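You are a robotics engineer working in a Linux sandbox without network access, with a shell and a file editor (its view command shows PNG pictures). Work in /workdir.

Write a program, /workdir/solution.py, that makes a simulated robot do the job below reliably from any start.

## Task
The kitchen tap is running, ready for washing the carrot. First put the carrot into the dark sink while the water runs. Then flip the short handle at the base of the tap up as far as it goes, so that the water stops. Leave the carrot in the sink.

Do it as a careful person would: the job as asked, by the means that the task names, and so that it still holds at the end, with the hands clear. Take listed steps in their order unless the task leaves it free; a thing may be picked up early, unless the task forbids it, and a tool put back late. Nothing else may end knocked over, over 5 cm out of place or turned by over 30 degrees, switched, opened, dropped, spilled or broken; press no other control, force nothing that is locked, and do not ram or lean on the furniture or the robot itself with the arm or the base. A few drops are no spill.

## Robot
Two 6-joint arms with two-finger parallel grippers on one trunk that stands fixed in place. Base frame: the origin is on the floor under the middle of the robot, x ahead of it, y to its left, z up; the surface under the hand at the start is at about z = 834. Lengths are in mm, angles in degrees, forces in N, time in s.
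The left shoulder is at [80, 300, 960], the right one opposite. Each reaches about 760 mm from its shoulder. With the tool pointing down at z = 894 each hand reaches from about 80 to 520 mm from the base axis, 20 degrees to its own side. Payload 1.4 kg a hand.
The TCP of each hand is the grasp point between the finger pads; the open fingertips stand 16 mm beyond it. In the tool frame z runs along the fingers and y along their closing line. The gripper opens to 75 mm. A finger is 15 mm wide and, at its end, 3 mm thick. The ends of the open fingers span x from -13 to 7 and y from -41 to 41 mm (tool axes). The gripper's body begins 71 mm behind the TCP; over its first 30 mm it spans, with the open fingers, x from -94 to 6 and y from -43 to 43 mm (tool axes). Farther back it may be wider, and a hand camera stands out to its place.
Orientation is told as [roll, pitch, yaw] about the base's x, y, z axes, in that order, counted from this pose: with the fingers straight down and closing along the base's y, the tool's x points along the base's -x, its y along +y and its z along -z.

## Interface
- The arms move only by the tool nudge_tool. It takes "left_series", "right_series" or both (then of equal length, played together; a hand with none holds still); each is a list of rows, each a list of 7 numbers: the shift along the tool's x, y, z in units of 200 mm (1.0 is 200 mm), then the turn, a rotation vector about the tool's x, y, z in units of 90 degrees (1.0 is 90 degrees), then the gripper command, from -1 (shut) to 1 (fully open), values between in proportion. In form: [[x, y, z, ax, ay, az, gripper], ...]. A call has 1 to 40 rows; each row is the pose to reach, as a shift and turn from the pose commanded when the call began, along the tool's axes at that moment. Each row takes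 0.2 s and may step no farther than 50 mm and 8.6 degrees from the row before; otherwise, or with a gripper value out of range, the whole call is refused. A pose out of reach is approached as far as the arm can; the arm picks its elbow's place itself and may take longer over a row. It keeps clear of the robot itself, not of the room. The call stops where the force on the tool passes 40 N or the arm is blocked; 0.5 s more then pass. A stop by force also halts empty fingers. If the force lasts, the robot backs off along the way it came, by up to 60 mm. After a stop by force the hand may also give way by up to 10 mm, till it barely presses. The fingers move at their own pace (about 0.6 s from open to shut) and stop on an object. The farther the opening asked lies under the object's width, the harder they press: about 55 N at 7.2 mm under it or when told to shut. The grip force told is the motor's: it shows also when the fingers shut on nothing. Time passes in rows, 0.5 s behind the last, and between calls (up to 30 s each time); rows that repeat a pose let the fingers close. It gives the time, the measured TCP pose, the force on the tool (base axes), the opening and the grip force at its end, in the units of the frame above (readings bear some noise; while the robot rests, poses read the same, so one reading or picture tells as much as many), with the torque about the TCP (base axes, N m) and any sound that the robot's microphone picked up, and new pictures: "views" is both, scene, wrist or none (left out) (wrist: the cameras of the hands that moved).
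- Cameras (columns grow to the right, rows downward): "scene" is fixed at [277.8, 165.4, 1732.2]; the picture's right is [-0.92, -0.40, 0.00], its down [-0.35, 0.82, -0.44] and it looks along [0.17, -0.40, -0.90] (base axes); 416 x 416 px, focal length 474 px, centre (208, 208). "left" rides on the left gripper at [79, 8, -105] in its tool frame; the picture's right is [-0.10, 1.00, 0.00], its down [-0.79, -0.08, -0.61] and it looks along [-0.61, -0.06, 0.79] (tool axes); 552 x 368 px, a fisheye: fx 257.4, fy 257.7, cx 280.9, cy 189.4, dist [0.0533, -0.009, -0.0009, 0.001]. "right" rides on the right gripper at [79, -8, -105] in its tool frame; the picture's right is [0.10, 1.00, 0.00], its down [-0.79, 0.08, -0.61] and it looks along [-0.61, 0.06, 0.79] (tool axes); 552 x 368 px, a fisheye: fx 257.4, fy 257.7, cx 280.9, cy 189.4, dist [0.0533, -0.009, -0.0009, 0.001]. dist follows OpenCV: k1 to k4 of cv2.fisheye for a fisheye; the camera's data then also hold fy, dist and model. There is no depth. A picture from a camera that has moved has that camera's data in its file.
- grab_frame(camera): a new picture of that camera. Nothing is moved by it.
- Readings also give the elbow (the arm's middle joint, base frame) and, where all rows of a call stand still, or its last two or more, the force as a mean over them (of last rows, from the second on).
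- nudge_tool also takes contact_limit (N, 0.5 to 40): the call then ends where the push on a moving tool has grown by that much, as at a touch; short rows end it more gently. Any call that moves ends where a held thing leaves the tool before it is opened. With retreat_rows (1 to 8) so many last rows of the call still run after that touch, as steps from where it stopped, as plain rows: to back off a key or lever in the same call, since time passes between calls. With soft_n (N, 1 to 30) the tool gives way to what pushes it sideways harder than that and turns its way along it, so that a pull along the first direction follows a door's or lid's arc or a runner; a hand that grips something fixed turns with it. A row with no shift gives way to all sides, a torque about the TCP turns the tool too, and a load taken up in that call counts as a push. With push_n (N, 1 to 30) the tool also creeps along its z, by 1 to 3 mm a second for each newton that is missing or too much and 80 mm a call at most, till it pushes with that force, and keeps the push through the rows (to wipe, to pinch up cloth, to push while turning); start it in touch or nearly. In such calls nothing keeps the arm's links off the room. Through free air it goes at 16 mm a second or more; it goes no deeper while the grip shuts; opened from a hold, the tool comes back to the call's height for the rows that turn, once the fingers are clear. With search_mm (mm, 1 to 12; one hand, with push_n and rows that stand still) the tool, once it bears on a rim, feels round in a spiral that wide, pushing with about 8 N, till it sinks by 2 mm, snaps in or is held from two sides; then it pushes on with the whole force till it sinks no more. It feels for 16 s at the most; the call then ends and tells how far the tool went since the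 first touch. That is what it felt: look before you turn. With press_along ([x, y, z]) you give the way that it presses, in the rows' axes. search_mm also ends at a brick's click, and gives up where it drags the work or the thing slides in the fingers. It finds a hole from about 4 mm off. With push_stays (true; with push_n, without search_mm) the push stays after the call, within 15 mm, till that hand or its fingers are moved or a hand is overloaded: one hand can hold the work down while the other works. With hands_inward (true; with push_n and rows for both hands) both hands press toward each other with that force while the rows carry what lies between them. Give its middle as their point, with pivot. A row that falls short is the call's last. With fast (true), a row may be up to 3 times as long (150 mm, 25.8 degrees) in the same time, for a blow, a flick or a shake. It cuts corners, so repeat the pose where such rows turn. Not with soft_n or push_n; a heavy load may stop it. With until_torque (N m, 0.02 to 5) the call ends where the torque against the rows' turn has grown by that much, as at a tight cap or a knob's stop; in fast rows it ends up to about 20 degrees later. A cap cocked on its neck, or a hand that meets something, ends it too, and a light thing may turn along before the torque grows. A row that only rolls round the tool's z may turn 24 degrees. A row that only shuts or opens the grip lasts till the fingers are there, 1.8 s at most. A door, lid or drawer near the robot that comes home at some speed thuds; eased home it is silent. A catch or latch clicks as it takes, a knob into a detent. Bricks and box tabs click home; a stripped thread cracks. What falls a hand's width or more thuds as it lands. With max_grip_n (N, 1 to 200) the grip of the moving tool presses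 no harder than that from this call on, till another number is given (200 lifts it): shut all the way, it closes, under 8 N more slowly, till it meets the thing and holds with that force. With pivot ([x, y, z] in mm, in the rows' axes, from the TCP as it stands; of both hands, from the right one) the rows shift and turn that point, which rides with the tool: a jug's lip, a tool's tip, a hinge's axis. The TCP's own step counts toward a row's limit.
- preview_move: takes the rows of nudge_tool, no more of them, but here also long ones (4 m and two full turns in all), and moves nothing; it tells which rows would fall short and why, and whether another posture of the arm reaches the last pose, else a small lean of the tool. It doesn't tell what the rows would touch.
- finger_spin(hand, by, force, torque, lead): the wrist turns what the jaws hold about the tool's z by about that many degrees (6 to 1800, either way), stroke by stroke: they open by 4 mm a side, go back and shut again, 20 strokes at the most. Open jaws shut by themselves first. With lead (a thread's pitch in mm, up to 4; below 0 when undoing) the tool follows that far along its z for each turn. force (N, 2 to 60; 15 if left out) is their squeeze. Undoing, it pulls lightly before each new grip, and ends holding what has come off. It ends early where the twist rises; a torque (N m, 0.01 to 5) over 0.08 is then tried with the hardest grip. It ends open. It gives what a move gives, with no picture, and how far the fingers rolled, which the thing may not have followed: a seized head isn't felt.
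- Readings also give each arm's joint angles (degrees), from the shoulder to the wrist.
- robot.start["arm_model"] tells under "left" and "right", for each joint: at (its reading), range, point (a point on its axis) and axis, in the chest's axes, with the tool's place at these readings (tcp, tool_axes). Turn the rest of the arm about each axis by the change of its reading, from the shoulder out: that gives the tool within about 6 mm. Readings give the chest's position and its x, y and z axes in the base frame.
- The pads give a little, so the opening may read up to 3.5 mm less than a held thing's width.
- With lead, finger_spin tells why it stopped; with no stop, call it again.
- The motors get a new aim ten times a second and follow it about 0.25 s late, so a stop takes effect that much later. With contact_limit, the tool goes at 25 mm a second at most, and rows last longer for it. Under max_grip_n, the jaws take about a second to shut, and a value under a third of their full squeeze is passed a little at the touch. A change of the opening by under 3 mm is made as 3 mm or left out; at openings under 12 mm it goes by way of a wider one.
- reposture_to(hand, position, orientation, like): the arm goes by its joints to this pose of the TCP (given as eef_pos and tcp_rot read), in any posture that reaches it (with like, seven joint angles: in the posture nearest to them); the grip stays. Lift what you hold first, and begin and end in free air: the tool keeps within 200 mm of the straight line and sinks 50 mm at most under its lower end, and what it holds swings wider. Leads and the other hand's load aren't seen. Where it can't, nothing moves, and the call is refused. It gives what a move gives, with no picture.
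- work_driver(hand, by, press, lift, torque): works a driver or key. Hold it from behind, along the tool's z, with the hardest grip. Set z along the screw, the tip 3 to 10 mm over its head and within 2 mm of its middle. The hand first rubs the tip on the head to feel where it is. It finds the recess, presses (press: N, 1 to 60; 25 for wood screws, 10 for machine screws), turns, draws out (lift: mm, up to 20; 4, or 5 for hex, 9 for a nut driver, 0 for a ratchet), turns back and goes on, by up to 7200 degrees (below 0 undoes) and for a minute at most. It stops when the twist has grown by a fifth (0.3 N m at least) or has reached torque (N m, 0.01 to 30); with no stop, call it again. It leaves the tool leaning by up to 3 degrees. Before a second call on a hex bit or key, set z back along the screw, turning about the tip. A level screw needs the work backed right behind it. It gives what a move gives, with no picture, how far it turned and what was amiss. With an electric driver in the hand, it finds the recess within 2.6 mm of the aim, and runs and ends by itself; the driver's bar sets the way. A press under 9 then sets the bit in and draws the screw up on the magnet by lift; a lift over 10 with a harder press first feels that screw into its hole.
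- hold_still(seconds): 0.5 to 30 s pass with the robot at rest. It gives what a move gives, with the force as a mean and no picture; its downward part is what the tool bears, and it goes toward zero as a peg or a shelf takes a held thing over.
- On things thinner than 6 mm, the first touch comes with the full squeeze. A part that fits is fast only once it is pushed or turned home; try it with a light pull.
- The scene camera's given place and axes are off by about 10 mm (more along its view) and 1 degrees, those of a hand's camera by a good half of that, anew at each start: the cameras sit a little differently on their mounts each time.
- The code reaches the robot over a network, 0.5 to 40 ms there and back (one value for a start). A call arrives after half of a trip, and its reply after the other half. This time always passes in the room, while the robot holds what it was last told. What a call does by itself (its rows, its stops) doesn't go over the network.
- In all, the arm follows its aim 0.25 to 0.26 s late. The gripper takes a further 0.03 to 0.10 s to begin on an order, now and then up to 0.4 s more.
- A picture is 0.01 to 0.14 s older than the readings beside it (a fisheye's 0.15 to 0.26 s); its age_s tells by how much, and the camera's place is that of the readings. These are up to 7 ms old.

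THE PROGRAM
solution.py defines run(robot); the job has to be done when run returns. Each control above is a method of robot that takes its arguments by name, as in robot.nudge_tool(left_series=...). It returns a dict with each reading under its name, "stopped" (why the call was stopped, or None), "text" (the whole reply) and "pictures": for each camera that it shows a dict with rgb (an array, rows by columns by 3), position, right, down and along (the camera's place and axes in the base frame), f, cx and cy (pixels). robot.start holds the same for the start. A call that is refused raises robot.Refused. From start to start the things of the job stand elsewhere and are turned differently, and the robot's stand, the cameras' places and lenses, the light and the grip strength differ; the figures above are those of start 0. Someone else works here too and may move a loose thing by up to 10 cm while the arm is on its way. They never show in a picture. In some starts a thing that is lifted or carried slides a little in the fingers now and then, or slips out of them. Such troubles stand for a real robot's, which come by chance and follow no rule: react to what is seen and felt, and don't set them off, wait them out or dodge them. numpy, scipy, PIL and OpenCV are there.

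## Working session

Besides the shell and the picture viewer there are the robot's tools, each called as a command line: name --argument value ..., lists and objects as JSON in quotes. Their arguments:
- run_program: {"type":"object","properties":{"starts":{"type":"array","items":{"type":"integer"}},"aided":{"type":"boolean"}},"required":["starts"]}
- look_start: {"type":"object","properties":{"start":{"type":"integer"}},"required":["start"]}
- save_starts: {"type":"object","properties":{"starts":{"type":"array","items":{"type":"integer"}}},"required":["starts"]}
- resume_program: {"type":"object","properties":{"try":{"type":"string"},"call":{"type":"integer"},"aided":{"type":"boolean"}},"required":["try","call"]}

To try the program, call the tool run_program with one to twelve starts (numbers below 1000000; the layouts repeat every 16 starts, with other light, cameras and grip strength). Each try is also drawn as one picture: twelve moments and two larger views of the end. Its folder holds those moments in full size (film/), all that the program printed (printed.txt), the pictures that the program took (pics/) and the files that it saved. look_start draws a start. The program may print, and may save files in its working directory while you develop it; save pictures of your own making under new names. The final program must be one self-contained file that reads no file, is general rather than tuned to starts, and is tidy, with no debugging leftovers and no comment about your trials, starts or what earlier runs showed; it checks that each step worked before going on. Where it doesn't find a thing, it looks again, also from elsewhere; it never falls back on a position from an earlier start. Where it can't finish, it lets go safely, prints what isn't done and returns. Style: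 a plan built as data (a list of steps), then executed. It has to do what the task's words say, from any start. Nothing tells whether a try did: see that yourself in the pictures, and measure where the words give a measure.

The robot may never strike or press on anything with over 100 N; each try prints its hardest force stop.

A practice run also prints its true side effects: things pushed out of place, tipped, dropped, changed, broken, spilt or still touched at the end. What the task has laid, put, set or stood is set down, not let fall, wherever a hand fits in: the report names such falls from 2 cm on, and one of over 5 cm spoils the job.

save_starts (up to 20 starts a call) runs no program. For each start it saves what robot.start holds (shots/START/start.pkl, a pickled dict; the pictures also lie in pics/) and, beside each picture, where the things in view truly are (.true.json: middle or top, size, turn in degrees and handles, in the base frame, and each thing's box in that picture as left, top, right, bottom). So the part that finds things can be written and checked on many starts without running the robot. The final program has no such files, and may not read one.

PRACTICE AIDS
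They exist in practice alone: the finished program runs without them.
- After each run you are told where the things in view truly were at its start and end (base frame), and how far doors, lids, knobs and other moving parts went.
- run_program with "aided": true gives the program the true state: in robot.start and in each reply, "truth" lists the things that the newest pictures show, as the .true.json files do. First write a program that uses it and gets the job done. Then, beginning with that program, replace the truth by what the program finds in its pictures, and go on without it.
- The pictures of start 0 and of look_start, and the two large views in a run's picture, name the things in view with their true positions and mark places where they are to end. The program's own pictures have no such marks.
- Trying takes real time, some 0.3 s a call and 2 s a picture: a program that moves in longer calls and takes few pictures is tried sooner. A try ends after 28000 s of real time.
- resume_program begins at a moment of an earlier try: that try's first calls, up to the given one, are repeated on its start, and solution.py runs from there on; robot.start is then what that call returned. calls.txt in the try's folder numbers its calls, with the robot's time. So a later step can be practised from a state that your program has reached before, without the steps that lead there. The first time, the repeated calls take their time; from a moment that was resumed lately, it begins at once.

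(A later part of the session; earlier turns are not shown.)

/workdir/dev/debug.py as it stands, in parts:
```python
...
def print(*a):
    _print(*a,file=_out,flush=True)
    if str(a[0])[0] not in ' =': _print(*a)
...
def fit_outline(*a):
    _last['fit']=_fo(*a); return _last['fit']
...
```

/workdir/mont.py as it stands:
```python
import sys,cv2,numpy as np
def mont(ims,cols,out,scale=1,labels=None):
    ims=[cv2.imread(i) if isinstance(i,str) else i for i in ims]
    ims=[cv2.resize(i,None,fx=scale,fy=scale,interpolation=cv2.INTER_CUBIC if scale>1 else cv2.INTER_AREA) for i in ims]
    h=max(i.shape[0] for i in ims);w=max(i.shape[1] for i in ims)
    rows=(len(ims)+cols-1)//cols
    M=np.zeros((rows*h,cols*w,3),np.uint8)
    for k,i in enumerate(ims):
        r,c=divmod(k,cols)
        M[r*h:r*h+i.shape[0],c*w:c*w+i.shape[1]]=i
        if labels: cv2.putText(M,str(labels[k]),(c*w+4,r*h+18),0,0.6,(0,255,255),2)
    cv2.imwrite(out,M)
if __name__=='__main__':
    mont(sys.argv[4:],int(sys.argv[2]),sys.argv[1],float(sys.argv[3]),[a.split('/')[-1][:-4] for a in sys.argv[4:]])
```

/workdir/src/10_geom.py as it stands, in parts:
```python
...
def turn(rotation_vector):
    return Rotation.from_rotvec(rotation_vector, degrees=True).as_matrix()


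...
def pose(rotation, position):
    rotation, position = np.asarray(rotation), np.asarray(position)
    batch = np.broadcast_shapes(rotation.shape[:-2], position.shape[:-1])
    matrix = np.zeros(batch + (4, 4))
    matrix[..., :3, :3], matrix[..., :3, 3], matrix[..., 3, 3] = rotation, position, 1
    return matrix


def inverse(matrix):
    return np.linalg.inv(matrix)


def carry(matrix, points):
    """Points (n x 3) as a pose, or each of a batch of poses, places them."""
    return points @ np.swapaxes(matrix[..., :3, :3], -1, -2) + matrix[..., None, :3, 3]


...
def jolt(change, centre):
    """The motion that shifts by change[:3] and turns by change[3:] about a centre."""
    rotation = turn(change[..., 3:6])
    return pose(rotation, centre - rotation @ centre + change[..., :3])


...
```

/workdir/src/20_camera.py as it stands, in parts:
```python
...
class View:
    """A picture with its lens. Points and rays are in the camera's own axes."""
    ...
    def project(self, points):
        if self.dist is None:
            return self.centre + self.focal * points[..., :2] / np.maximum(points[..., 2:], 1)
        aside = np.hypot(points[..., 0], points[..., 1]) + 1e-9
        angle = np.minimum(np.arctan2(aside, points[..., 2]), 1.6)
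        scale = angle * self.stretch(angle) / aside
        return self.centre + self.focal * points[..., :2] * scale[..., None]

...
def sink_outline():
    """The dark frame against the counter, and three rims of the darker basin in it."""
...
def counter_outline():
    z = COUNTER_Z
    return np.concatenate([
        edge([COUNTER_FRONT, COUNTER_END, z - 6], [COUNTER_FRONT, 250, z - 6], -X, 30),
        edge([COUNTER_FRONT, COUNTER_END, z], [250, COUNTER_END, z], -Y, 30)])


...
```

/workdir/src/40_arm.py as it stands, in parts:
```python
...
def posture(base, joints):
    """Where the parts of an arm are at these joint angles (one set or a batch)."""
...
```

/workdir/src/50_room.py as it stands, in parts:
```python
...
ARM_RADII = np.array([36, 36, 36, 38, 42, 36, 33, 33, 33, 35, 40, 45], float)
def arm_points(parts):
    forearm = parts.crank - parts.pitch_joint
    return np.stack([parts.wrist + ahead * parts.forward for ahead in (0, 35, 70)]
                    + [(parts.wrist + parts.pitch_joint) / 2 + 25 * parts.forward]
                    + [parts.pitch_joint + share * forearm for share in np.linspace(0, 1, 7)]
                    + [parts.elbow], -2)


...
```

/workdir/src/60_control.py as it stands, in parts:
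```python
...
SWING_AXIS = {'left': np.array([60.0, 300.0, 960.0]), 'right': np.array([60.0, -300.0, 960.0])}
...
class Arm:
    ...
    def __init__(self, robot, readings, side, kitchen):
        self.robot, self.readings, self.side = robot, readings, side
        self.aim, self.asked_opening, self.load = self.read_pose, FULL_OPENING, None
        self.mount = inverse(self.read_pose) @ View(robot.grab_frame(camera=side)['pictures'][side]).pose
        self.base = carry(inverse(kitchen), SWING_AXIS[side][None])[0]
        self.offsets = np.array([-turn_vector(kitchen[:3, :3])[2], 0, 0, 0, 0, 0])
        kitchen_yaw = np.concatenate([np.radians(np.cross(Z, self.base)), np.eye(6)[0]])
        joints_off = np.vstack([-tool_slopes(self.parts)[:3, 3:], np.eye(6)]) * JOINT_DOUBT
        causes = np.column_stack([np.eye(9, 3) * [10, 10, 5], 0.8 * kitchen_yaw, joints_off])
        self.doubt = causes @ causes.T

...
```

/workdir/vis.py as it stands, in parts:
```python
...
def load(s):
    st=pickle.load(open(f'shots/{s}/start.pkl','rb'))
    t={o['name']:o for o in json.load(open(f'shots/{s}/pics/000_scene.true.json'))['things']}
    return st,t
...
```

View /workdir/runs/010_start9/film.png

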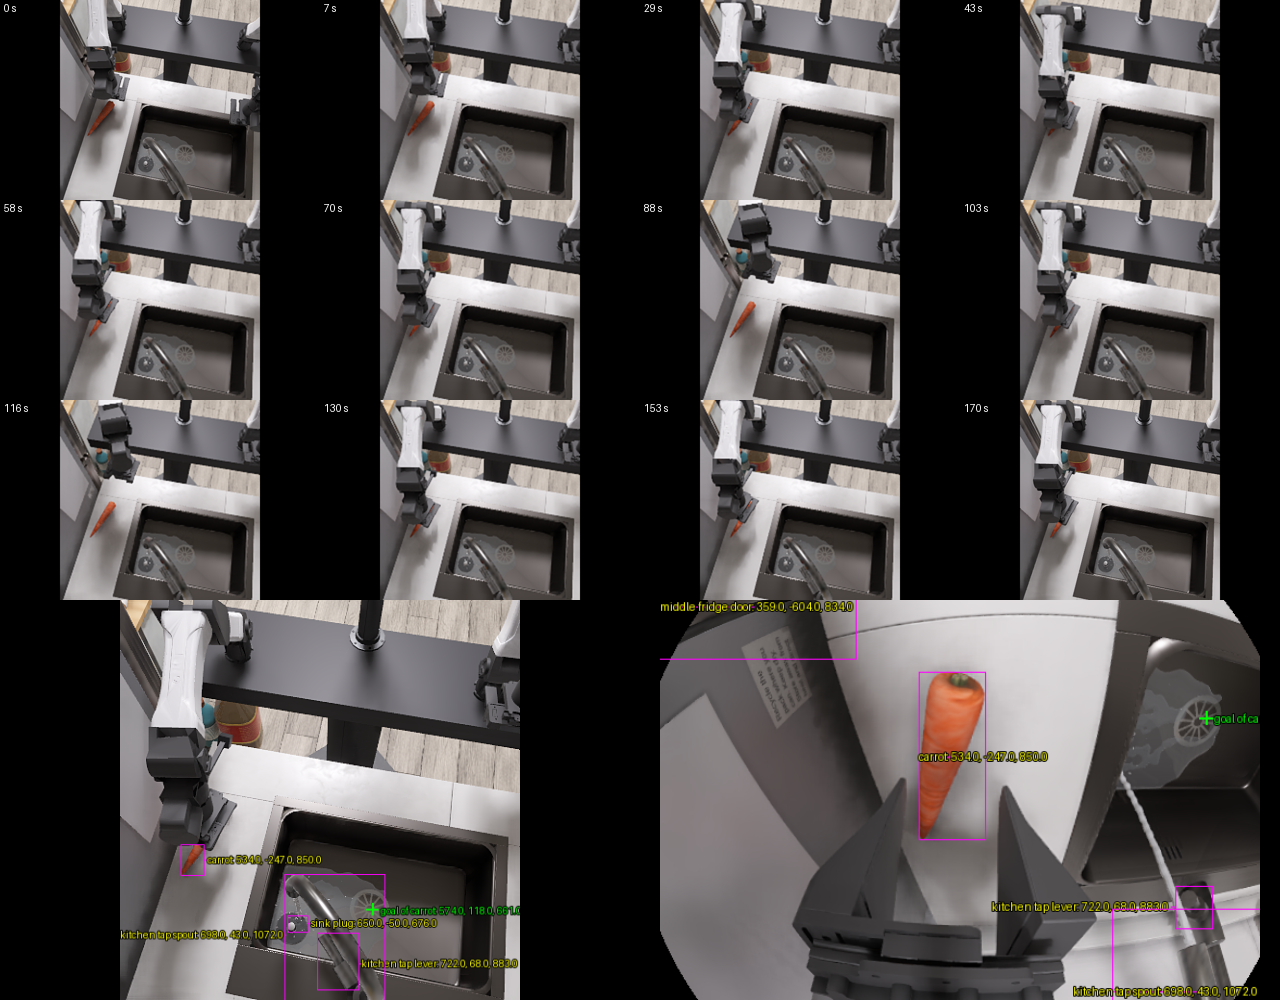

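```bash
cd /workdir && ls runs/010_start9/film runs/010_start9/pics | head -60; sed -n 1,60p runs/010_start9/trace.txt | cut -c1-220
```

```text
runs/010_start9/film:
00_0s.png
01_7s.png
02_29s.png
03_43s.png
04_58s.png
05_70s.png
06_88s.png
07_103s.png
08_116s.png
09_130s.png
10_153s.png
11_170s.png

runs/010_start9/pics:
000_left.json
000_left.png
000_right.json
000_right.png
000_scene.json
000_scene.png
001_scene.json
001_scene.png
002_left.json
002_left.png
003_right.json
003_right.png
010_right.json
010_right.png
014_right.json
014_right.png
019_right.json
019_right.png
023_right.json
023_right.png
039_right.json
039_right.png
044_right.json
044_right.png
048_right.json
048_right.png
064_right.json
064_right.png
069_right.json
069_right.png
073_right.json
073_right.png
089_right.json
089_right.png
094_right.json
094_right.png
110_right.json
110_right.png
115_right.json
115_right.png
== find the sink
    find_kitchen -> [p[578.8 113.9 0.0] x[10.0 0.1 0.0] z[0.0 0.0 10.0]]
== raise the hands
      l t2 n3 at [-178.8 187.7 918.7] q [-1.0 25.0 87.0 67.0 -0.0 0.0] lead [0.1 -1.0 -0.2 0.1 0.0 0.0] F [4.0 0.0 -1.0] w 75.0 clr 51  
      r t3 n3 at [-195.9 -334.5 918.5] q [11.0 25.0 88.0 67.0 -0.0 12.0] lead [0.1 -0.7 -0.4 0.4 0.0 -0.0] F [-0.0 0.0 -2.0] w 75.0 clr 44  
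== draw the left arm back
      l t7 n8 at [-355.8 195.1 981.3] q [0.0 -25.0 123.0 72.0 -0.0 0.0] lead [-0.2 -0.3 0.6 0.3 -0.1 0.0] F [2.0 -1.0 2.0] w 75.0 clr 181  
== calibrate the right camera
      r t11 n7 at [-269.5 -199.7 897.6] q [35.0 23.0 96.0 62.0 -0.0 34.0] lead [0.1 -0.6 0.4 -0.3 0.3 0.3] F [3.0 2.0 -0.0] w 75.0 clr 87  
    calibrate True 0.89 [3.2 5.9 2.2]
== find the carrot
      r t16 n7 at [-189.8 -280.7 1000.2] q [21.0 15.0 82.0 69.0 5.0 20.0] lead [-0.2 -0.6 -0.4 0.2 0.2 -0.2] F [-2.0 1.0 -3.0] w 75.0 clr 98  
    localise #1 True 166 184 chi 1.9 [8.5 -1.4 4.0] off [-0.1 -0.1 -0.1 -2.5 0.1 -3.0]
    find_carrot -> Carrot([-73.6 -363.3 848.3] yaw 158 m0.06 s0.94)
== line up with the carrot
    choose_grasp -> [p[-77.6 -361.6 851.9] x[-9.8 1.3 -1.3] z[1.2 -0.6 -9.9]] 58.00
      r t21 n1 at [-180.8 -282.2 1005.9] q [21.0 15.0 82.0 66.0 5.0 17.0] lead [-0.1 -0.5 -0.3 0.2 0.2 -0.1] F [2.0 2.0 0.0] w 58.0 clr 94  
      r t23 n7 at [-83.0 -349.8 924.2] q [8.0 44.0 56.0 72.0 5.0 15.0] lead [-1.3 2.3 -0.4 0.0 -0.2 0.1] F [-3.0 2.0 1.0] w 58.0 clr 32  
    localise #2 True 97 123 chi 0.6 [0.6 0.5 0.4] off [0.1 -0.3 -0.2 -2.5 0.1 -2.9]
    find_carrot -> Carrot([-70.3 -363.9 848.3] yaw 158 m0.07 s0.94)
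    choose_grasp -> [p[-74.9 -362.0 851.9] x[-9.8 1.3 -1.2] z[1.2 -0.6 -9.9]] 58.00
      r t29 n5 at [-83.2 -345.9 914.4] q [9.0 45.0 55.0 72.0 4.0 15.0] lead [-1.8 0.0 0.2 0.0 -0.2 0.0] F [7.0 5.0 2.0] w 58.0 clr 35  
    localise #3 True 90 112 chi 0.4 [0.0 0.3 0.0] off [0.1 -0.3 -0.2 -2.5 0.1 -2.8]
    find_carrot -> Carrot([-68.6 -364.7 848.3] yaw 158 m0.05 s1.00)
    choose_grasp -> [p[-73.3 -362.8 852.1] x[-9.8 1.3 -1.3] z[1.2 -0.7 -9.9]] 58.00
      r t34 n2 at [-83.0 -347.2 914.7] q [9.0 46.0 55.0 73.0 5.0 15.0] lead [-1.7 0.7 -0.1 -0.3 0.3 -0.1] F [-8.0 2.0 -2.0] w 58.0 clr 35  
== take the carrot
      r t36 n4 at [-75.5 -346.7 879.6] q [9.0 47.0 61.0 64.0 5.0 14.0] lead [-1.7 1.5 1.0 -0.6 -0.2 -0.2] F [-1.0 3.0 3.0] w 58.0 clr 35 {'contact_limit': 25} 
      r t38 n3 at [-74.5 -348.7 859.4] q [9.0 48.0 64.0 61.0 4.0 14.0] lead [-3.4 2.8 0.4 -0.4 0.2 -0.2] F [-9.0 6.0 4.0] w 58.0 clr 34 {'contact_limit': 25} 
      r t39 n2 at [-72.0 -351.6 856.9] q [8.0 48.0 64.0 61.0 5.0 14.0] lead [-4.8 3.5 0.3 0.1 0.1 -0.1] F [-13.0 8.0 3.0] w 58.0 clr 32 {'contact_limit': 25} 
      r t40 n1 at [-72.6 -352.8 855.8] q [8.0 49.0 63.0 61.0 5.0 14.0] lead [-6.1 3.9 0.4 0.2 -0.1 -0.0] F [-16.0 9.0 4.0] w 58.0 clr 31 {'contact_limit': 25} 
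      r t41 n1 at [-72.9 -353.3 855.5] q [8.0 49.0 63.0 61.0 5.0 14.0] lead [-7.3 4.3 0.6 0.2 -0.1 -0.0] F [-13.0 12.0 6.0] w 58.0 clr 30 {'contact_limit': 25} 
Could not take the carrot: the fingers do not get down beside the carrot.
      r t44 n9 at [-73.4 -347.3 858.3] q [9.0 48.0 63.0 61.0 5.0 14.0] lead [-0.7 0.2 0.3 -0.4 0.2 -0.1] F [-4.0 1.0 0.0] w 58.0 clr 34  
      r t44 n1 at [-73.3 -347.6 857.4] q [9.0 48.0 63.0 61.0 5.0 14.0] lead [-0.7 0.3 -0.2 0.1 0.0 -0.0] F [2.0 2.0 1.0] w 50.1 clr 34  
      r t46 n8 at [-82.5 -343.4 913.6] q [10.0 45.0 56.0 72.0 5.0 15.0] lead [0.0 -0.8 -0.9 0.6 -0.0 0.2] F [-1.0 -0.0 -3.0] w 50.1 clr 38  
      r t47 n1 at [-82.5 -343.5 913.6] q [10.0 45.0 56.0 72.0 5.0 15.0] lead [0.1 -0.6 -1.1 0.7 -0.1 0.2] F [1.0 -0.0 -3.0] w 50.1 clr 38  
== find the carrot
      r t50 n7 at [-190.1 -279.3 999.9] q [22.0 16.0 82.0 69.0 6.0 22.0] lead [0.2 -0.5 0.4 0.1 -0.3 -0.0] F [7.0 3.0 3.0] w 50.1 clr 97  
    localise #4 True 172 192 chi 1.5 [0.3 -0.9 -0.2] off [0.3 -0.3 -0.1 -2.4 0.2 -2.6]
    find_carrot -> Carrot([-71.8 -356.5 848.3] yaw 159 m0.08 s0.81)
== line up with the carrot
    choose_grasp -> [p[-74.6 -355.4 851.8] x[-9.7 2.1 -1.3] z[1.2 -0.7 -9.9]] 58.00
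      r t54 n1 at [-190.5 -279.0 999.7] q [22.0 16.0 82.0 69.0 6.0 22.0] lead [0.0 -0.5 0.4 0.0 -0.2 -0.0] F [2.0 0.0 2.0] w 58.0 clr 96  
      r t58 n7 at [-80.5 -343.5 921.1] q [9.0 45.0 55.0 73.0 5.0 20.0] lead [-1.1 1.5 0.2 -0.6 -0.0 -0.3] F [-2.0 1.0 1.0] w 58.0 clr 32  
    localise #5 True 88 112 chi 0.5 [0.0 0.1 0.0] off [0.3 -0.3 -0.1 -2.4 0.2 -2.7]
    find_carrot -> Carrot([-68.9 -359.9 848.3] yaw 160 m0.09 s0.94)
    choose_grasp -> [p[-71.8 -358.8 851.8] x[-9.8 1.7 -1.3] z[1.2 -0.6 -9.9]] 58.00
      r t64 n4 at [-80.8 -346.0 915.3] q [9.0 46.0 55.0 73.0 6.0 18.0] lead [0.0 0.0 0.0 0.0 0.0 0.0] F [-1.0 -0.0 -0.0] w 58.0 clr 34  stopped in row 4 (right hand): the arm was blocked (forearm on something outside); t
    localise #6 True 93 110 chi 0.2 [-0.0 -0.1 -0.1] off [0.3 -0.3 -0.1 -2.4 0.1 -2.7]
    find_carrot -> Carrot([-68.6 -359.3 848.3] yaw 161 m0.06 s0.94)
    choose_grasp -> [p[-71.4 -358.3 851.7] x[-9.8 1.7 -1.3] z[1.2 -0.6 -9.9]] 58.00
      r t67 n1 at [-80.3 -343.9 915.5] q [9.0 46.0 54.0 73.0 4.0 17.0] lead [-1.6 1.0 -0.2 -0.2 -0.1 0.1] F [-9.0 2.0 -1.0] w 58.0 clr 35  
== take the carrot
      r t70 n4 at [-75.4 -343.1 884.5] q [9.0 47.0 60.0 66.0 5.0 17.0] lead [0.0 0.0 0.0 0.0 0.0 0.0] F [-0.0 0.0 0.0] w 58.0 clr 35 {'contact_limit': 25} stopped in row 4 (right hand): the arm was blocked; the commanded
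      r t72 n3 at [-68.4 -344.6 867.5] q [9.0 47.0 62.0 61.0 5.0 17.0] lead [-1.7 2.0 0.1 0.2 -0.2 -0.2] F [-2.0 3.0 4.0] w 58.0 clr 34 {'contact_limit': 25} 
      r t73 n2 at [-71.0 -346.7 856.4] q [9.0 49.0 62.0 62.0 4.0 17.0] lead [-3.0 2.3 0.7 -0.1 0.2 -0.1] F [-5.0 6.0 4.0] w 58.0 clr 31 {'contact_limit': 25} 
      r t74 n1 at [-70.9 -348.9 854.9] q [8.0 49.0 62.0 62.0 4.0 17.0] lead [-4.2 2.5 1.0 -0.2 0.1 -0.1] F [-7.0 7.0 4.0] w 58.0 clr 30 {'contact_limit': 25} 
      r t75 n1 at [-71.2 -349.7 852.8] q [8.0 49.0 63.0 61.0 4.0 17.0] lead [-5.3 2.8 0.9 0.2 0.1 -0.0] F [-4.0 10.0 6.0] w 58.0 clr 30 {'contact_limit': 25} 
Could not take the carrot: the fingers do not get down beside the carrot.
```

```bash
cd /workdir && cat shots/9/pics/*scene*.true.json | head -120; ls shots/9/pics; cat lib.py show.py | head -120
```

```text
{"time_s": 0.0, "things": [{"name": "carrot", "centre": [531.0, -257.0, 850.0], "size": [167.0, 33.0, 32.0], "yaw": 159.0, "tilt": 0, "foot_top_z": [834.0, 866.0], "box": [57, 209, 114, 283]}, {"name": "sink", "top": [574.0, 118.0, 661.0], "size": [434.0, 277.0], "yaw": -90.0}, {"name": "kitchen tap lever", "centre": [722.0, 68.0, 883.0], "handles": [[691.0, 38.0, 886.0]], "moves": "turns", "axis": [0.72, -0.69, 0.0], "pivot": [747.0, 92.0, 881.0], "now": 35.0, "shut_open": [0.0, 35.0], "box": [205, 346, 248, 405]}, {"name": "laundry soap bottle", "centre": [515.0, 458.0, 916.0], "size": [72.0, 52.0, 165.0], "yaw": -80.0, "tilt": 0, "foot_top_z": [834.0, 999.0]}, {"name": "air freshener pot", "centre": [535.0, 570.0, 990.0], "size": [64.0, 64.0, 60.0], "yaw": -90.0, "tilt": 0, "foot_top_z": [960.0, 1020.0]}, {"name": "sink plug", "centre": [650.0, -50.0, 676.0], "size": [72.0, 72.0, 30.0], "yaw": -90.0, "tilt": 0, "foot_top_z": [661.0, 691.0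], "box": [174, 328, 195, 345]}, {"name": "middle fridge door", "centre": [359.0, -604.0, 834.0], "handles": [[332.0, -434.0, 994.0]], "moves": "turns", "axis": [0.0, 0.0, 1.0], "pivot": [345.0, -872.0, 0.0], "now": 0.0, "shut_open": [0.0, 92.0], "box": [41, 109, 73, 176]}, {"name": "pothos plant", "centre": [640.0, 588.0, 1116.0], "size": [221.0, 220.0, 311.0], "yaw": -90.0, "tilt": 0, "foot_top_z": [960.0, 1271.0]}, {"name": "kitchen tap spout", "centre": [698.0, 43.0, 1072.0], "handles": [[703.0, 47.0, 1153.0]], "moves": "turns", "axis": [0.0, 0.0, 1.0], "pivot": [765.0, 112.0, 936.0], "now": 0.0, "shut_open": [0.0, -45.0], "box": [171, 285, 275, 416]}, {"name": "left sink cabinet door", "centre": [329.0, 331.0, 448.0], "handles": [[290.0, 160.0, 680.0]], "moves": "turns", "axis": [0.0, 0.0, -1.0], "pivot": [322.0, 527.0, 0.0], "now": 0.0, "shut_open": [0.0, 90.0]}]}000_left.json
000_left.png
000_left.true.json
000_right.json
000_right.png
000_right.true.json
000_scene.json
000_scene.png
000_scene.true.json
import glob as _g
exec(''.join(open(f).read() for f in sorted(_g.glob('/workdir/src/*.py'))))
import pickle,json,time
from mont import mont
from vis import load,starts
def read_pose(r,h): return pose(Rotation.from_euler('xyz',r[h+'_tcp_rot'],degrees=True).as_matrix()@POINTING_DOWN,r[h+'_eef_pos'])
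def overlay(view,to_cam,outline,fit=None,im=None,gamma=.7):
    if im is None: im=(255*(view.rgb[:,:,::-1]/255.)**gamma).astype(np.uint8).copy(); im[view.clear==0,0]//=2
    px,n=draw_outline(view,to_cam,outline)
    for i,u in enumerate(px):
        if not np.all(np.isfinite(u)) or abs(u).max()>2000: continue
        c=(255,255,0) if fit is None else (0,255,0) if fit.matched[i] else (0,0,255) if fit.seen[i] else (255,0,0)
        cv2.circle(im,(int(round(u[0])),int(round(u[1]))),1,c,-1)
    return im
from lib import *
import sys
def logview(l):
    v=View.__new__(View); v.__dict__.update(l['view']); v.grey=v.rgb.mean(2).astype(np.float32)
    rows,columns=np.mgrid[:v.height,:v.width]; v.clear=(np.hypot(columns-v.centre[0],rows-v.centre[1])<=280).astype(np.uint8)
    hide_hand(v,l['mount'],l['opening']); return v
def draw(l,lift=None):
    v=logview(l); cam=l['tool']@l['mount']; eye=cam[:3,3]
    o=[sink_outline(),counter_outline(),tap_outline(eye)]
    if l['side']=='left': o.append(lever_outline(lift if lift is not None else 35 if l['step'] in('see the water stopped',) else 0,eye))
    im=overlay(v,inverse(cam),np.concatenate(o))
    if l['load'] is not None:
        for p in v.project(carry(inverse(l['mount'])@l['load'],CARROT_ALONG[:,None]*X)): cv2.circle(im,tuple(int(a) for a in p),3,(255,0,255),-1)
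    return im
if __name__=='__main__':
    L=pickle.load(open(f'runs/{sys.argv[1]}/log.pkl','rb')); ids=[int(a) for a in sys.argv[2:]] or range(len(L))
    mont([draw(L[i]) for i in ids],3 if len(ids)>4 else 2,'tmp/a.png',1 if len(ids)<=12 else .8,[f'{i} {L[i]["step"]}' for i in ids])
```

```bash
cd /workdir && cat > tmp/z.py <<'E'
import cv2,numpy as np
ims=[cv2.imread(f'runs/010_start9/film/{n}.png') for n in ('00_0s','03_43s','06_88s')]
print([i.shape for i in ims])
out=[cv2.resize((255*(i[:260,:200]/255.)**0.7).astype(np.uint8),None,fx=3,fy=3,interpolation=cv2.INTER_CUBIC) for i in ims]
cv2.imwrite('tmp/a.png',np.hstack(out))
E
python tmp/z.py; grep -h "blocked" runs/010_start9/trace.txt runs/010_start12/trace.txt | cut -c1-500
```

```text
[(400, 640, 3), (400, 640, 3), (400, 640, 3)]
      r t64 n4 at [-80.8 -346.0 915.3] q [9.0 46.0 55.0 73.0 6.0 18.0] lead [0.0 0.0 0.0 0.0 0.0 0.0] F [-1.0 -0.0 -0.0] w 58.0 clr 34  stopped in row 4 (right hand): the arm was blocked (forearm on something outside); the commanded pose is now the measured one
      r t70 n4 at [-75.4 -343.1 884.5] q [9.0 47.0 60.0 66.0 5.0 17.0] lead [0.0 0.0 0.0 0.0 0.0 0.0] F [-0.0 0.0 0.0] w 58.0 clr 35 {'contact_limit': 25} stopped in row 4 (right hand): the arm was blocked; the commanded pose is now the measured one
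      r t130 n5 at [-72.3 -339.9 891.3] q [10.0 46.0 60.0 66.0 4.0 19.0] lead [0.0 0.0 0.0 0.0 0.0 0.0] F [-2.0 0.0 -1.0] w 58.0 clr 35 {'contact_limit': 25} stopped in row 5 (right hand): the arm was blocked; the commanded pose is now the measured one
      r t160 n5 at [-70.0 -340.3 888.5] q [10.0 46.0 60.0 65.0 5.0 19.0] lead [0.0 0.0 0.0 0.0 0.0 0.0] F [-2.0 1.0 0.0] w 58.0 clr 34 {'contact_limit': 25} stopped in row 5 (right hand): the arm was blocked; the commanded pose is now the measured one
      r t54 n8 at [-56.6 -335.6 915.2] q [9.0 48.0 50.0 75.0 5.0 28.0] lead [0.0 0.0 0.0 0.0 0.0 0.0] F [4.0 1.0 2.0] w 58.0 clr 30  stopped in row 8 (right hand): the arm was blocked; the commanded pose is now the measured one
      r t93 n1 at [-41.9 -343.5 862.6] q [9.0 51.0 58.0 64.0 6.0 25.0] lead [0.0 0.0 0.0 0.0 0.0 0.0] F [-2.0 1.0 0.0] w 58.0 clr 24 {'contact_limit': 25} stopped in row 1 (right hand): the arm was blocked (forearm on something outside); the commanded pose is now the measured one
      r t108 n8 at [-66.7 -334.7 916.0] q [10.0 45.0 55.0 74.0 5.0 29.0] lead [0.0 0.0 0.0 0.0 0.0 0.0] F [4.0 2.0 1.0] w 58.0 clr 31  stopped in row 8 (right hand): the arm was blocked; the commanded pose is now the measured one
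```

View /workdir/tmp/a.png

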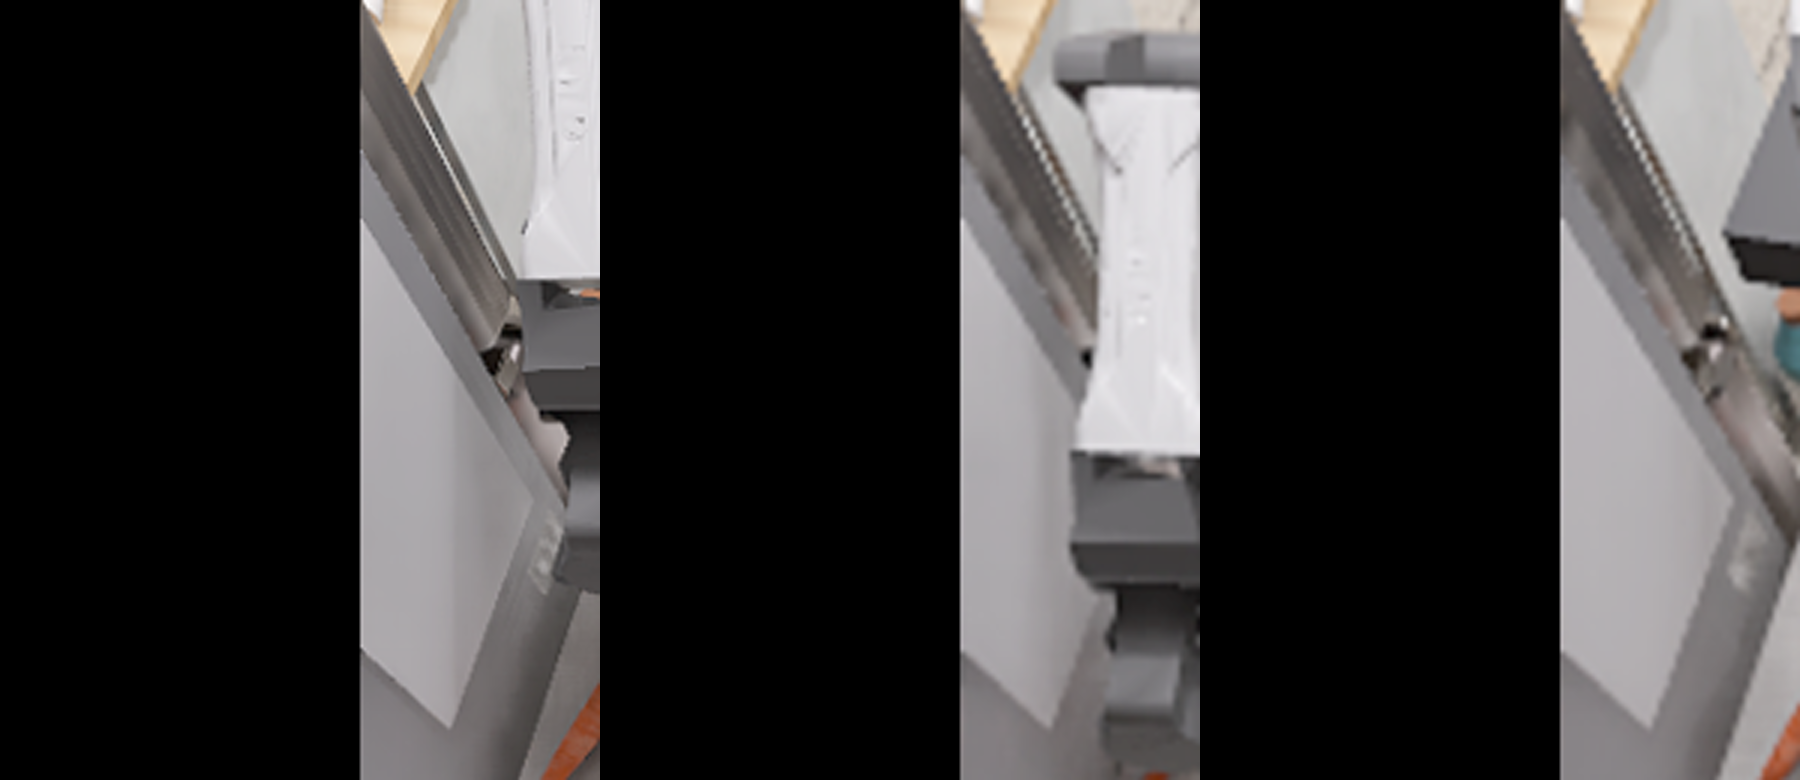

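```bash
cd /workdir && cat > tmp/z.py <<'E'
import sys; sys.path.insert(0,'.')
from lib import *
st=pickle.load(open('shots/9/start.pkl','rb'))
v=View(st['pictures']['scene'])
K0=pose(np.eye(3),[574,118,0])
# refine camera with known kitchen
def placing(c): return inverse(jolt(c,v.pose[:3,3])@v.pose)@K0
f=fit_outline(v,np.concatenate([sink_outline(),counter_outline()]),placing,[8,8,10,.6,.6,.6]); print(f.change,f.matched.sum())
T=placing(f.change)
M=pickle.load(open('runs/010_start9/moves.pkl','rb'))
L=pickle.load(open('runs/010_start9/log.pkl','rb'))
base=np.array([60-574,-300-118,960.])
outs=[]
for n,q in (('03_43s',np.array([8.6,48.3,63.4,61,5,14.])),('06_88s',None)):
    im=cv2.imread(f'runs/010_start9/film/{n}.png')[:,120:520]
    S=3
    im=cv2.resize((255*(im/255.)**.7).astype(np.uint8),(416*S,416*S),interpolation=cv2.INTER_CUBIC)
    def P(p): return tuple(int(a) for a in (v.project(carry(T,np.array([p],float)))[0]+.5)*S)
    for z in (834,1000,1100,1200,1300):
        cv2.line(im,P([-250,-442,z]),P([0,-442,z]),(0,255,0),1); cv2.line(im,P([-250,-442,z]),P([-250,-550,z]),(0,255,255),1)
        cv2.putText(im,str(z),P([-250,-442,z]),0,.4,(0,0,255))
    cv2.line(im,P([-250,-442,500]),P([-250,-442,1300]),(0,255,0),1)
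    cv2.line(im,P([-242,-552,800]),P([-242,-552,1200]),(255,0,0),1)
    if q is not None:
        p=posture(base,q)
        for a,r in zip(arm_points(p),ARM_RADII):
            d=carry(T,a[None])[0][2]; cv2.circle(im,P(a),int(r*474/d*S),(255,0,255),1)
    outs.append(im[:900,:600])
cv2.imwrite('tmp/a.png',np.hstack(outs))
E
python tmp/z.py
```

```text
[-1.30245055  1.31340804  0.66019321  0.28868063  0.04422198 -0.82672839] 147
```

View /workdir/tmp/a.png

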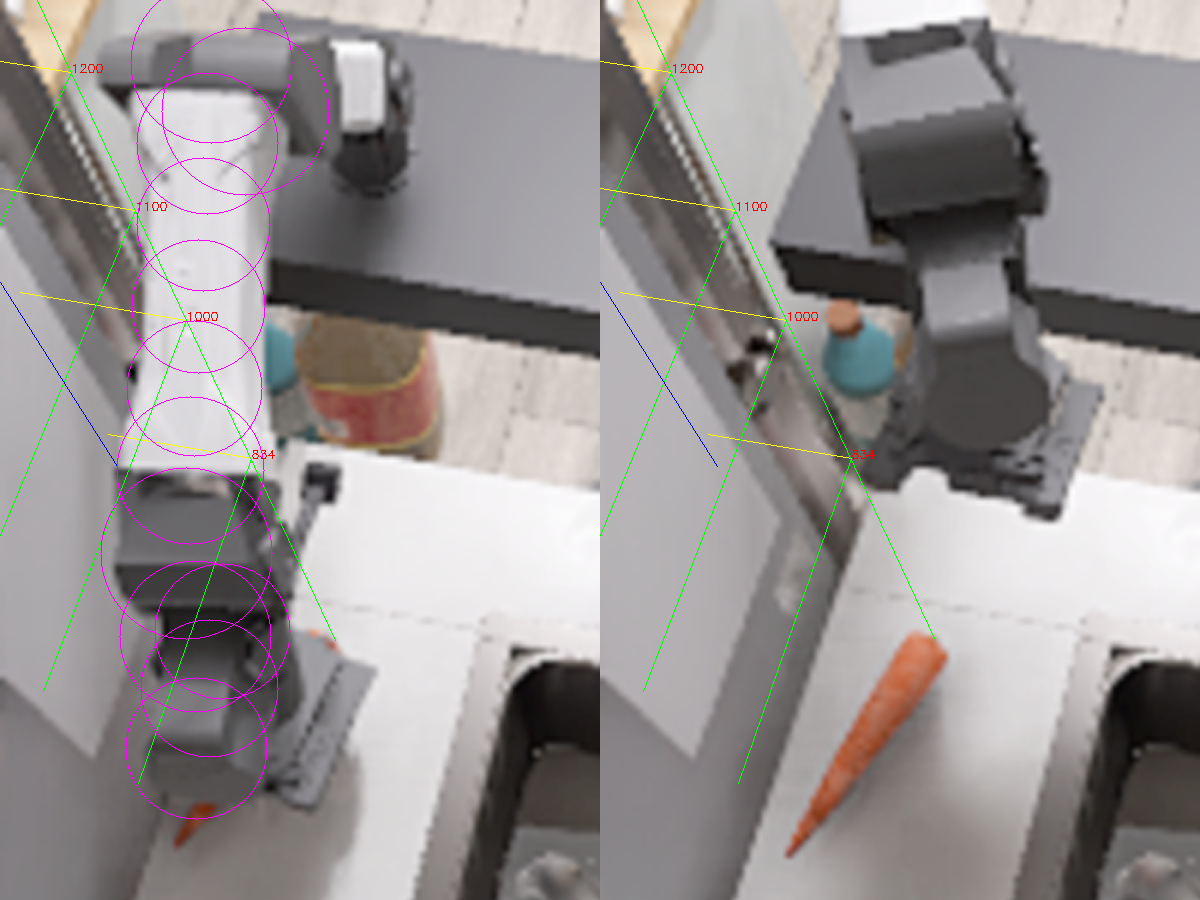

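```bash
cd /workdir && cat > tmp/z.py <<'E'
import sys; sys.path.insert(0,'.')
from lib import *
np.set_printoptions(suppress=True,precision=1,linewidth=200)
import glob
for run,sink in (('010_start9',(574,118)),('010_start12',None)):
    n=run.split('start')[1]
    tr=json.load(open(f'shots/{n}/pics/000_scene.true.json'))
    s=[t for t in tr['things'] if t['name']=='sink'][0]; print(run,s)
    yaw=s['yaw']+90
    K=pose(turn(yaw*Z),[*s['top'][:2],0]); base=carry(inverse(K),SWING_AXIS['right'][None])[0]
    M=pickle.load(open(f'runs/{run}/moves.pkl','rb'))
    for m in M:
        if m['side']=='right' and m['q1'][0]<14 :
            p=posture(base,m['q1'])
            print(m['step'][:8],'q',m['q1'][:3],'lead',m['lead'][:3],'elbow',p.elbow,'crank',p.crank)
E
python tmp/z.py
```

```text
010_start9 {'name': 'sink', 'top': [574.0, 118.0, 661.0], 'size': [434.0, 277.0], 'yaw': -90.0}
raise th q [10.7 25.  88.1] lead [ 0.1 -0.7 -0.4] elbow [-384.9 -393.7 1199.3] crank [-361.8 -389.3 1254.5]
line up  q [ 8.4 43.7 56.4] lead [-1.3  2.3 -0.4] elbow [-313.9 -388.4 1150.9] crank [-303.5 -386.8 1210. ]
line up  q [ 9.  45.5 55.4] lead [-1.8  0.   0.2] elbow [-308.2 -385.6 1145. ] crank [-297.  -383.8 1204. ]
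line up  q [ 9.  45.6 55.2] lead [-1.7  0.7 -0.1] elbow [-307.9 -385.5 1144.7] crank [-296.8 -383.7 1203.6]
take the q [ 9.  46.8 61.1] lead [-1.7  1.5  1. ] elbow [-304.3 -384.7 1140.8] crank [-286.1 -381.8 1197.9]
take the q [ 8.6 47.7 64. ] lead [-3.4  2.8  0.4] elbow [-301.  -385.9 1137.6] crank [-279.1 -382.6 1193.3]
take the q [ 8.3 48.3 63.5] lead [-4.8  3.5  0.3] elbow [-299.1 -386.5 1135.5] crank [-277.  -383.3 1191.2]
take the q [ 8.2 48.6 63.3] lead [-6.1  3.9  0.4] elbow [-298.3 -386.8 1134.7] crank [-276.2 -383.6 1190.4]
take the q [ 8.1 48.7 63.2] lead [-7.3  4.3  0.6] elbow [-297.9 -387.2 1134.3] crank [-275.8 -384.1 1190. ]
take the q [ 8.8 48.5 62.9] lead [-0.7  0.2  0.3] elbow [-298.9 -384.7 1135. ] crank [-277.3 -381.4 1190.9]
take the q [ 8.8 48.3 63.4] lead [-0.7  0.3 -0.2] elbow [-299.4 -384.7 1135.5] crank [-277.4 -381.3 1191.3]
take the q [ 9.5 45.5 55.7] lead [ 0.  -0.8 -0.9] elbow [-308.7 -383.6 1145.2] crank [-297.3 -381.6 1204.1]
take the q [ 9.5 45.3 55.9] lead [ 0.1 -0.6 -1.1] elbow [-309.1 -383.6 1145.6] crank [-297.6 -381.7 1204.5]
line up  q [ 9.  44.8 54.9] lead [-1.1  1.5  0.2] elbow [-310.5 -385.6 1147.3] crank [-300.5 -384.  1206.5]
line up  q [ 9.3 45.8 54.5] lead [0. 0. 0.] elbow [-307.5 -384.  1144. ] crank [-296.9 -382.3 1203. ]
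line up  q [ 9.2 46.  54.1] lead [-1.6  1.  -0.2] elbow [-306.7 -384.5 1143.3] crank [-296.3 -382.8 1202.4]
take the q [ 9.4 46.6 60.2] lead [0. 0. 0.] elbow [-305.1 -383.6 1141.5] crank [-288.1 -380.8 1199. ]
take the q [ 9.  47.4 62.5] lead [-1.7  2.   0.1] elbow [-302.2 -384.5 1138.6] crank [-282.1 -381.3 1195. ]
take the q [ 8.6 49.2 61.9] lead [-3.   2.3  0.7] elbow [-296.6 -385.1 1132.5] crank [-275.2 -381.9 1188.5]
take the q [ 8.5 49.2 62.2] lead [-4.2  2.5  1. ] elbow [-296.4 -385.6 1132.4] crank [-274.7 -382.4 1188.2]
take the q [ 8.4 49.2 62.7] lead [-5.3  2.8  0.9] elbow [-296.5 -386.  1132.5] crank [-274.3 -382.7 1188.1]
take the q [ 8.9 49.  62.9] lead [-0.5  0.2 -0.2] elbow [-297.4 -384.2 1133.2] crank [-275.3 -380.7 1188.9]
take the q [ 8.9 48.9 63. ] lead [-0.5  0.3 -0.2] elbow [-297.6 -384.1 1133.4] crank [-275.5 -380.7 1189.1]
take the q [ 9.6 46.1 55.3] lead [ 0.1 -0.8 -0.9] elbow [-306.7 -383.1 1143. ] crank [-294.9 -381.1 1201.8]
take the q [ 9.5 46.  55.3] lead [ 0.1 -0.7 -0.9] elbow [-306.8 -383.3 1143.2] crank [-295.1 -381.4 1202. ]
line up  q [ 9.1 44.5 55. ] lead [-1.   2.2 -0.5] elbow [-311.4 -385.7 1148.2] crank [-301.5 -384.1 1207.3]
line up  q [ 9.2 45.6 54.1] lead [-1.3  1.4 -0.3] elbow [-308.1 -384.6 1144.7] crank [-298.1 -383.  1203.9]
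line up  q [ 9.2 45.7 54. ] lead [-1.2  1.3  0.3] elbow [-307.7 -384.6 1144.4] crank [-297.8 -382.9 1203.5]
take the q [ 9.2 46.7 61.2] lead [-1.4  1.9 -0. ] elbow [-304.7 -384.  1141.2] crank [-286.6 -381.  1198.3]
take the q [ 8.7 49.3 61.9] lead [-2.5  2.   0.5] elbow [-296.3 -384.5 1132. ] crank [-274.7 -381.2 1187.9]
take the q [ 8.6 49.4 62.2] lead [-3.6  2.   0.8] elbow [-295.9 -384.9 1131.7] crank [-274.1 -381.6 1187.4]
take the q [ 8.5 49.4 62.2] lead [-4.5  2.   1.1] elbow [-295.9 -385.4 1131.7] crank [-274.  -382.1 1187.5]
take the q [ 8.4 49.3 62.4] lead [-5.3  2.1  1.2] elbow [-296.2 -385.7 1132.1] crank [-274.2 -382.5 1187.8]
take the q [ 9.  49.2 62.3] lead [-0.5  0.1  0. ] elbow [-296.9 -383.7 1132.5] crank [-275.1 -380.3 1188.4]
take the q [ 8.9 49.2 62.4] lead [-0.5  0.1  0. ] elbow [-296.9 -383.8 1132.5] crank [-275.1 -380.4 1188.3]
take the q [ 9.6 46.6 54.6] lead [ 0.1 -1.  -0.9] elbow [-305.1 -382.6 1141.4] crank [-293.6 -380.7 1200.2]
take the q [ 9.5 46.6 54.6] lead [ 0.2 -1.  -0.9] elbow [-305.1 -383.  1141.4] crank [-293.6 -381.  1200.3]
line up  q [ 9.1 44.7 55. ] lead [-1.1  1.8 -0.2] elbow [-311.  -385.3 1147.8] crank [-301.1 -383.7 1206.9]
line up  q [ 9.2 45.3 53.2] lead [-1.1  2.   0.1] elbow [-309.1 -384.9 1145.8] crank [-300.3 -383.5 1205.1]
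take the q [ 9.5 45.8 59.8] lead [0. 0. 0.] elbow [-307.5 -383.3 1143.9] crank [-291.6 -380.6 1201.7]
take the q [ 9.  48.  62.4] lead [-1.4  1.6 -0.1] elbow [-300.5 -384.  1136.7] crank [-279.9 -380.7 1192.9]
take the q [ 8.8 48.8 62.2] lead [-2.6  2.3 -0. ] elbow [-298.  -384.5 1133.9] crank [-276.7 -381.2 1189.9]
take the q [ 8.6 49.2 62. ] lead [-3.6  2.6  0.2] elbow [-296.5 -385.  1132.3] crank [-275.  -381.8 1188.3]
take the q [ 8.5 49.3 62.1] lead [-4.4  2.8  0.4] elbow [-296.2 -385.4 1132. ] crank [-274.4 -382.2 1187.8]
take the q [ 9.  49.2 62.1] lead [-0.5  0.2  0. ] elbow [-296.9 -383.7 1132.6] crank [-275.4 -380.3 1188.5]
take the q [ 9.  49.2 62.2] lead [-0.5  0.2 -0.1] elbow [-296.9 -383.7 1132.5] crank [-275.3 -380.2 1188.4]
take the q [ 9.7 47.  53.8] lead [ 0.1 -1.4 -0.2] elbow [-303.9 -382.2 1140. ] crank [-292.9 -380.3 1199. ]
take the q [ 9.6 46.8 53.9] lead [ 0.1 -1.2 -0.3] elbow [-304.6 -382.6 1140.8] crank [-293.6 -380.8 1199.8]
line up  q [ 9.1 44.4 55.5] lead [-1.1  2.1 -0.7] elbow [-311.8 -385.6 1148.6] crank [-301.6 -384.  1207.7]
line up  q [ 9.2 45.  53.6] lead [-1.1  2.5 -0.5] elbow [-310.1 -385.1 1146.8] crank [-301.3 -383.7 1206.1]
take the q [ 9.6 45.9 60.3] lead [0. 0. 0.] elbow [-307.4 -383.1 1143.8] crank [-290.9 -380.4 1201.4]
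take the q [ 9.1 48.2 61.5] lead [-1.5  1.5  0.4] elbow [-299.9 -383.8 1135.9] crank [-279.9 -380.6 1192.4]
take the q [ 8.8 49.1 61.7] lead [-2.6  2.1  0.5] elbow [-297.  -384.4 1132.7] crank [-275.8 -381.1 1188.8]
take the q [ 8.7 49.1 62. ] lead [-3.7  2.8  0.5] elbow [-296.9 -384.9 1132.8] crank [-275.6 -381.6 1188.8]
take the q [ 8.6 49.4 61.7] lead [-4.7  3.1  0.7] elbow [-296.1 -385.1 1131.9] crank [-274.8 -381.8 1187.9]
take the q [ 9.1 49.3 61.6] lead [-0.5  0.1  0.2] elbow [-296.7 -383.4 1132.3] crank [-275.7 -380.  1188.4]
take the q [ 9.1 49.2 61.7] lead [-0.5  0.2  0. ] elbow [-297.  -383.4 1132.6] crank [-275.9 -380.  1188.7]
take the q [ 9.7 46.6 53.7] lead [ 0.1 -1.  -0.7] elbow [-305.1 -382.2 1141.2] crank [-294.5 -380.4 1200.3]
take the q [ 9.7 46.7 53.7] lead [ 0.1 -1.  -0.7] elbow [-305.  -382.3 1141.2] crank [-294.4 -380.4 1200.2]
010_start12 {'name': 'sink', 'top': [574.0, 118.0, 661.0], 'size': [434.0, 277.0], 'yaw': -90.0}
raise th q [11.7 24.7 88.4] lead [-0.1 -0.6 -0.7] elbow [-386.3 -391.6 1199.8] crank [-363.2 -386.8 1255. ]
line up  q [ 8.  50.8 46.2] lead [-0.2 -0.2  1.5] elbow [-291.6 -386.7 1126.9] crank [-284.4 -385.7 1186.5]
line up  q [ 8.6 50.7 46.1] lead [-0.5 -0.2  0.9] elbow [-292.3 -384.4 1127.3] crank [-285.2 -383.4 1186.9]
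take the q [ 8.5 51.2 54.5] lead [-0.9  1.1 -0. ] elbow [-290.7 -384.5 1125.3] crank [-274.6 -382.1 1183.1]
take the q [ 8.4 51.5 55. ] lead [-1.7  2.4  1.2] elbow [-289.8 -384.9 1124.3] crank [-273.  -382.4 1181.9]
take the q [ 8.3 51.6 57.1] lead [-2.5  3.6  0.2] elbow [-289.6 -385.3 1124.2] crank [-270.6 -382.5 1181. ]
take the q [ 8.2 51.8 56.3] lead [-3.1  4.6  0.1] elbow [-288.9 -385.7 1123.3] crank [-270.4 -383.  1180.4]
take the q [ 8.1 51.8 56.3] lead [-3.7  5.6 -0. ] elbow [-288.7 -386.  1123.2] crank [-270.3 -383.4 1180.2]
take the q [ 8.7 51.5 55.8] lead [-0.6  0.4  0.5] elbow [-290.1 -383.8 1124.5] crank [-272.5 -381.1 1181.8]
take the q [ 8.7 51.4 55.8] lead [-0.6  0.4  0.5] elbow [-290.2 -383.8 1124.7] crank [-272.7 -381.2 1182. ]
take the q [ 9.5 49.2 47.4] lead [ 0.1 -0.  -1.8] elbow [-297.2 -381.8 1132.6] crank [-290.5 -380.7 1192.2]
take the q [ 9.5 49.2 47.3] lead [ 0.1 -0.1 -1.6] elbow [-297.1 -381.8 1132.4] crank [-290.4 -380.7 1192. ]
line up  q [ 9.2 48.1 50.2] lead [0. 0. 0.] elbow [-300.3 -383.4 1136.3] crank [-291.7 -382.  1195.7]
line up  q [ 9.2 48.5 49.4] lead [-0.6  1.6 -1.4] elbow [-299.1 -383.4 1134.9] crank [-290.9 -382.1 1194.4]
take the q [ 8.8 49.5 56.8] lead [-0.7  1.7 -0.6] elbow [-295.9 -384.3 1131.6] crank [-279.3 -381.7 1189.2]
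take the q [ 8.5 50.7 57.9] lead [-1.3  3.1 -1.1] elbow [-292.3 -384.8 1127.3] crank [-273.4 -381.9 1184.2]
take the q [ 8.4 51.  57. ] lead [-1.7  4.2 -0.7] elbow [-291.4 -385.  1126.3] crank [-273.1 -382.3 1183.4]
take the q [ 8.3 51.  57.4] lead [-2.1  5.3 -0.7] elbow [-291.3 -385.4 1126.3] crank [-272.6 -382.7 1183.2]
take the q [ 8.3 51.3 56.9] lead [-2.5  6.1 -0.1] elbow [-290.4 -385.3 1125.1] crank [-271.9 -382.6 1182.1]
take the q [ 8.7 50.8 57. ] lead [-0.4  0.5 -0.2] elbow [-292.  -383.8 1126.8] crank [-273.8 -381.1 1183.9]
take the q [ 8.8 50.7 57.5] lead [-0.4  0.6 -0.7] elbow [-292.3 -383.9 1127.2] crank [-273.7 -381.  1184.2]
take the q [ 9.4 47.8 50.8] lead [ 0.3 -0.1 -2.6] elbow [-301.2 -382.9 1137.2] crank [-292.3 -381.4 1196.5]
take the q [ 9.4 47.8 50.4] lead [ 0.2 -0.1 -2.2] elbow [-301.2 -382.7 1137.2] crank [-292.7 -381.3 1196.6]
line up  q [ 9.1 50.  47.1] lead [-0.5  1.  -0.6] elbow [-294.6 -383.  1129.8] crank [-287.3 -381.8 1189.4]
line up  q [ 9.2 49.5 49.4] lead [-0.4 -1.   0.5] elbow [-296.  -382.7 1131.4] crank [-286.8 -381.2 1190.6]
take the q [ 8.9 50.  56.6] lead [-0.7  1.2  0.2] elbow [-294.4 -383.4 1129.6] crank [-277.5 -380.8 1187.1]
take the q [ 8.7 50.6 58.5] lead [-1.3  2.2  0.1] elbow [-292.7 -384.  1127.7] crank [-273.4 -381.  1184.5]
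take the q [ 8.6 50.6 59.2] lead [-1.8  3.1 -0.8] elbow [-292.6 -384.5 1127.7] crank [-272.6 -381.5 1184.2]
take the q [ 8.5 50.7 58.3] lead [-2.3  3.9 -0.7] elbow [-292.1 -384.7 1127.1] crank [-272.8 -381.8 1183.8]
take the q [ 9.  50.6 57.6] lead [0. 0. 0.] elbow [-292.8 -382.9 1127.6] crank [-274.3 -380.  1184.6]
take the q [ 9.  50.6 57.5] lead [-0. -0.  0.] elbow [-292.8 -382.8 1127.6] crank [-274.3 -379.9 1184.6]
take the q [ 9.  50.7 57.6] lead [ 0.  -0.1  0. ] elbow [-292.5 -382.9 1127.3] crank [-273.9 -380.  1184.2]
take the q [ 9.5 49.2 48.9] lead [ 0.4 -1.3 -1. ] elbow [-297.1 -381.7 1132.4] crank [-288.7 -380.3 1191.8]
take the q [ 9.5 49.3 48.7] lead [ 0.5 -1.3 -0.8] elbow [-296.9 -381.8 1132.2] crank [-288.7 -380.4 1191.7]
line up  q [10.  45.1 55.3] lead [0. 0. 0.] elbow [-310.3 -382.2 1146.5] crank [-299.6 -380.3 1205.5]
line up  q [ 9.6 47.8 50.6] lead [-0.7  1.7 -1.6] elbow [-301.3 -382.1 1137.2] crank [-292.6 -380.7 1196.5]
line up  q [ 9.6 47.7 52.3] lead [-0.6 -0.4  0.2] elbow [-301.7 -382.  1137.6] crank [-291.4 -380.2 1196.7]
take the q [ 9.3 49.2 57.4] lead [-0.7  0.8  1.2] elbow [-296.9 -382.5 1132.4] crank [-279.9 -379.8 1189.9]
take the q [ 9.  49.7 61. ] lead [-1.3  1.8  0.1] elbow [-295.4 -383.4 1130.8] crank [-274.5 -380.1 1187. ]
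take the q [ 8.8 50.3 60.1] lead [-1.8  2.1 -0.1] elbow [-293.5 -383.7 1128.6] crank [-272.8 -380.5 1184.8]
take the q [ 8.8 50.6 59.4] lead [-2.3  2.2  0.4] elbow [-292.7 -383.8 1127.6] crank [-272.5 -380.6 1184. ]
take the q [ 8.7 50.5 59.9] lead [-2.6  2.3  0.3] elbow [-292.9 -384.  1127.9] crank [-272.2 -380.8 1184.1]
take the q [ 8.7 50.4 60.2] lead [-2.6  2.4  0. ] elbow [-293.2 -384.2 1128.3] crank [-272.3 -381.  1184.4]
take the q [ 9.6 48.2 55.2] lead [-0.1 -1.2 -0.7] elbow [-300.1 -381.9 1135.8] crank [-286.3 -379.6 1194.2]
```

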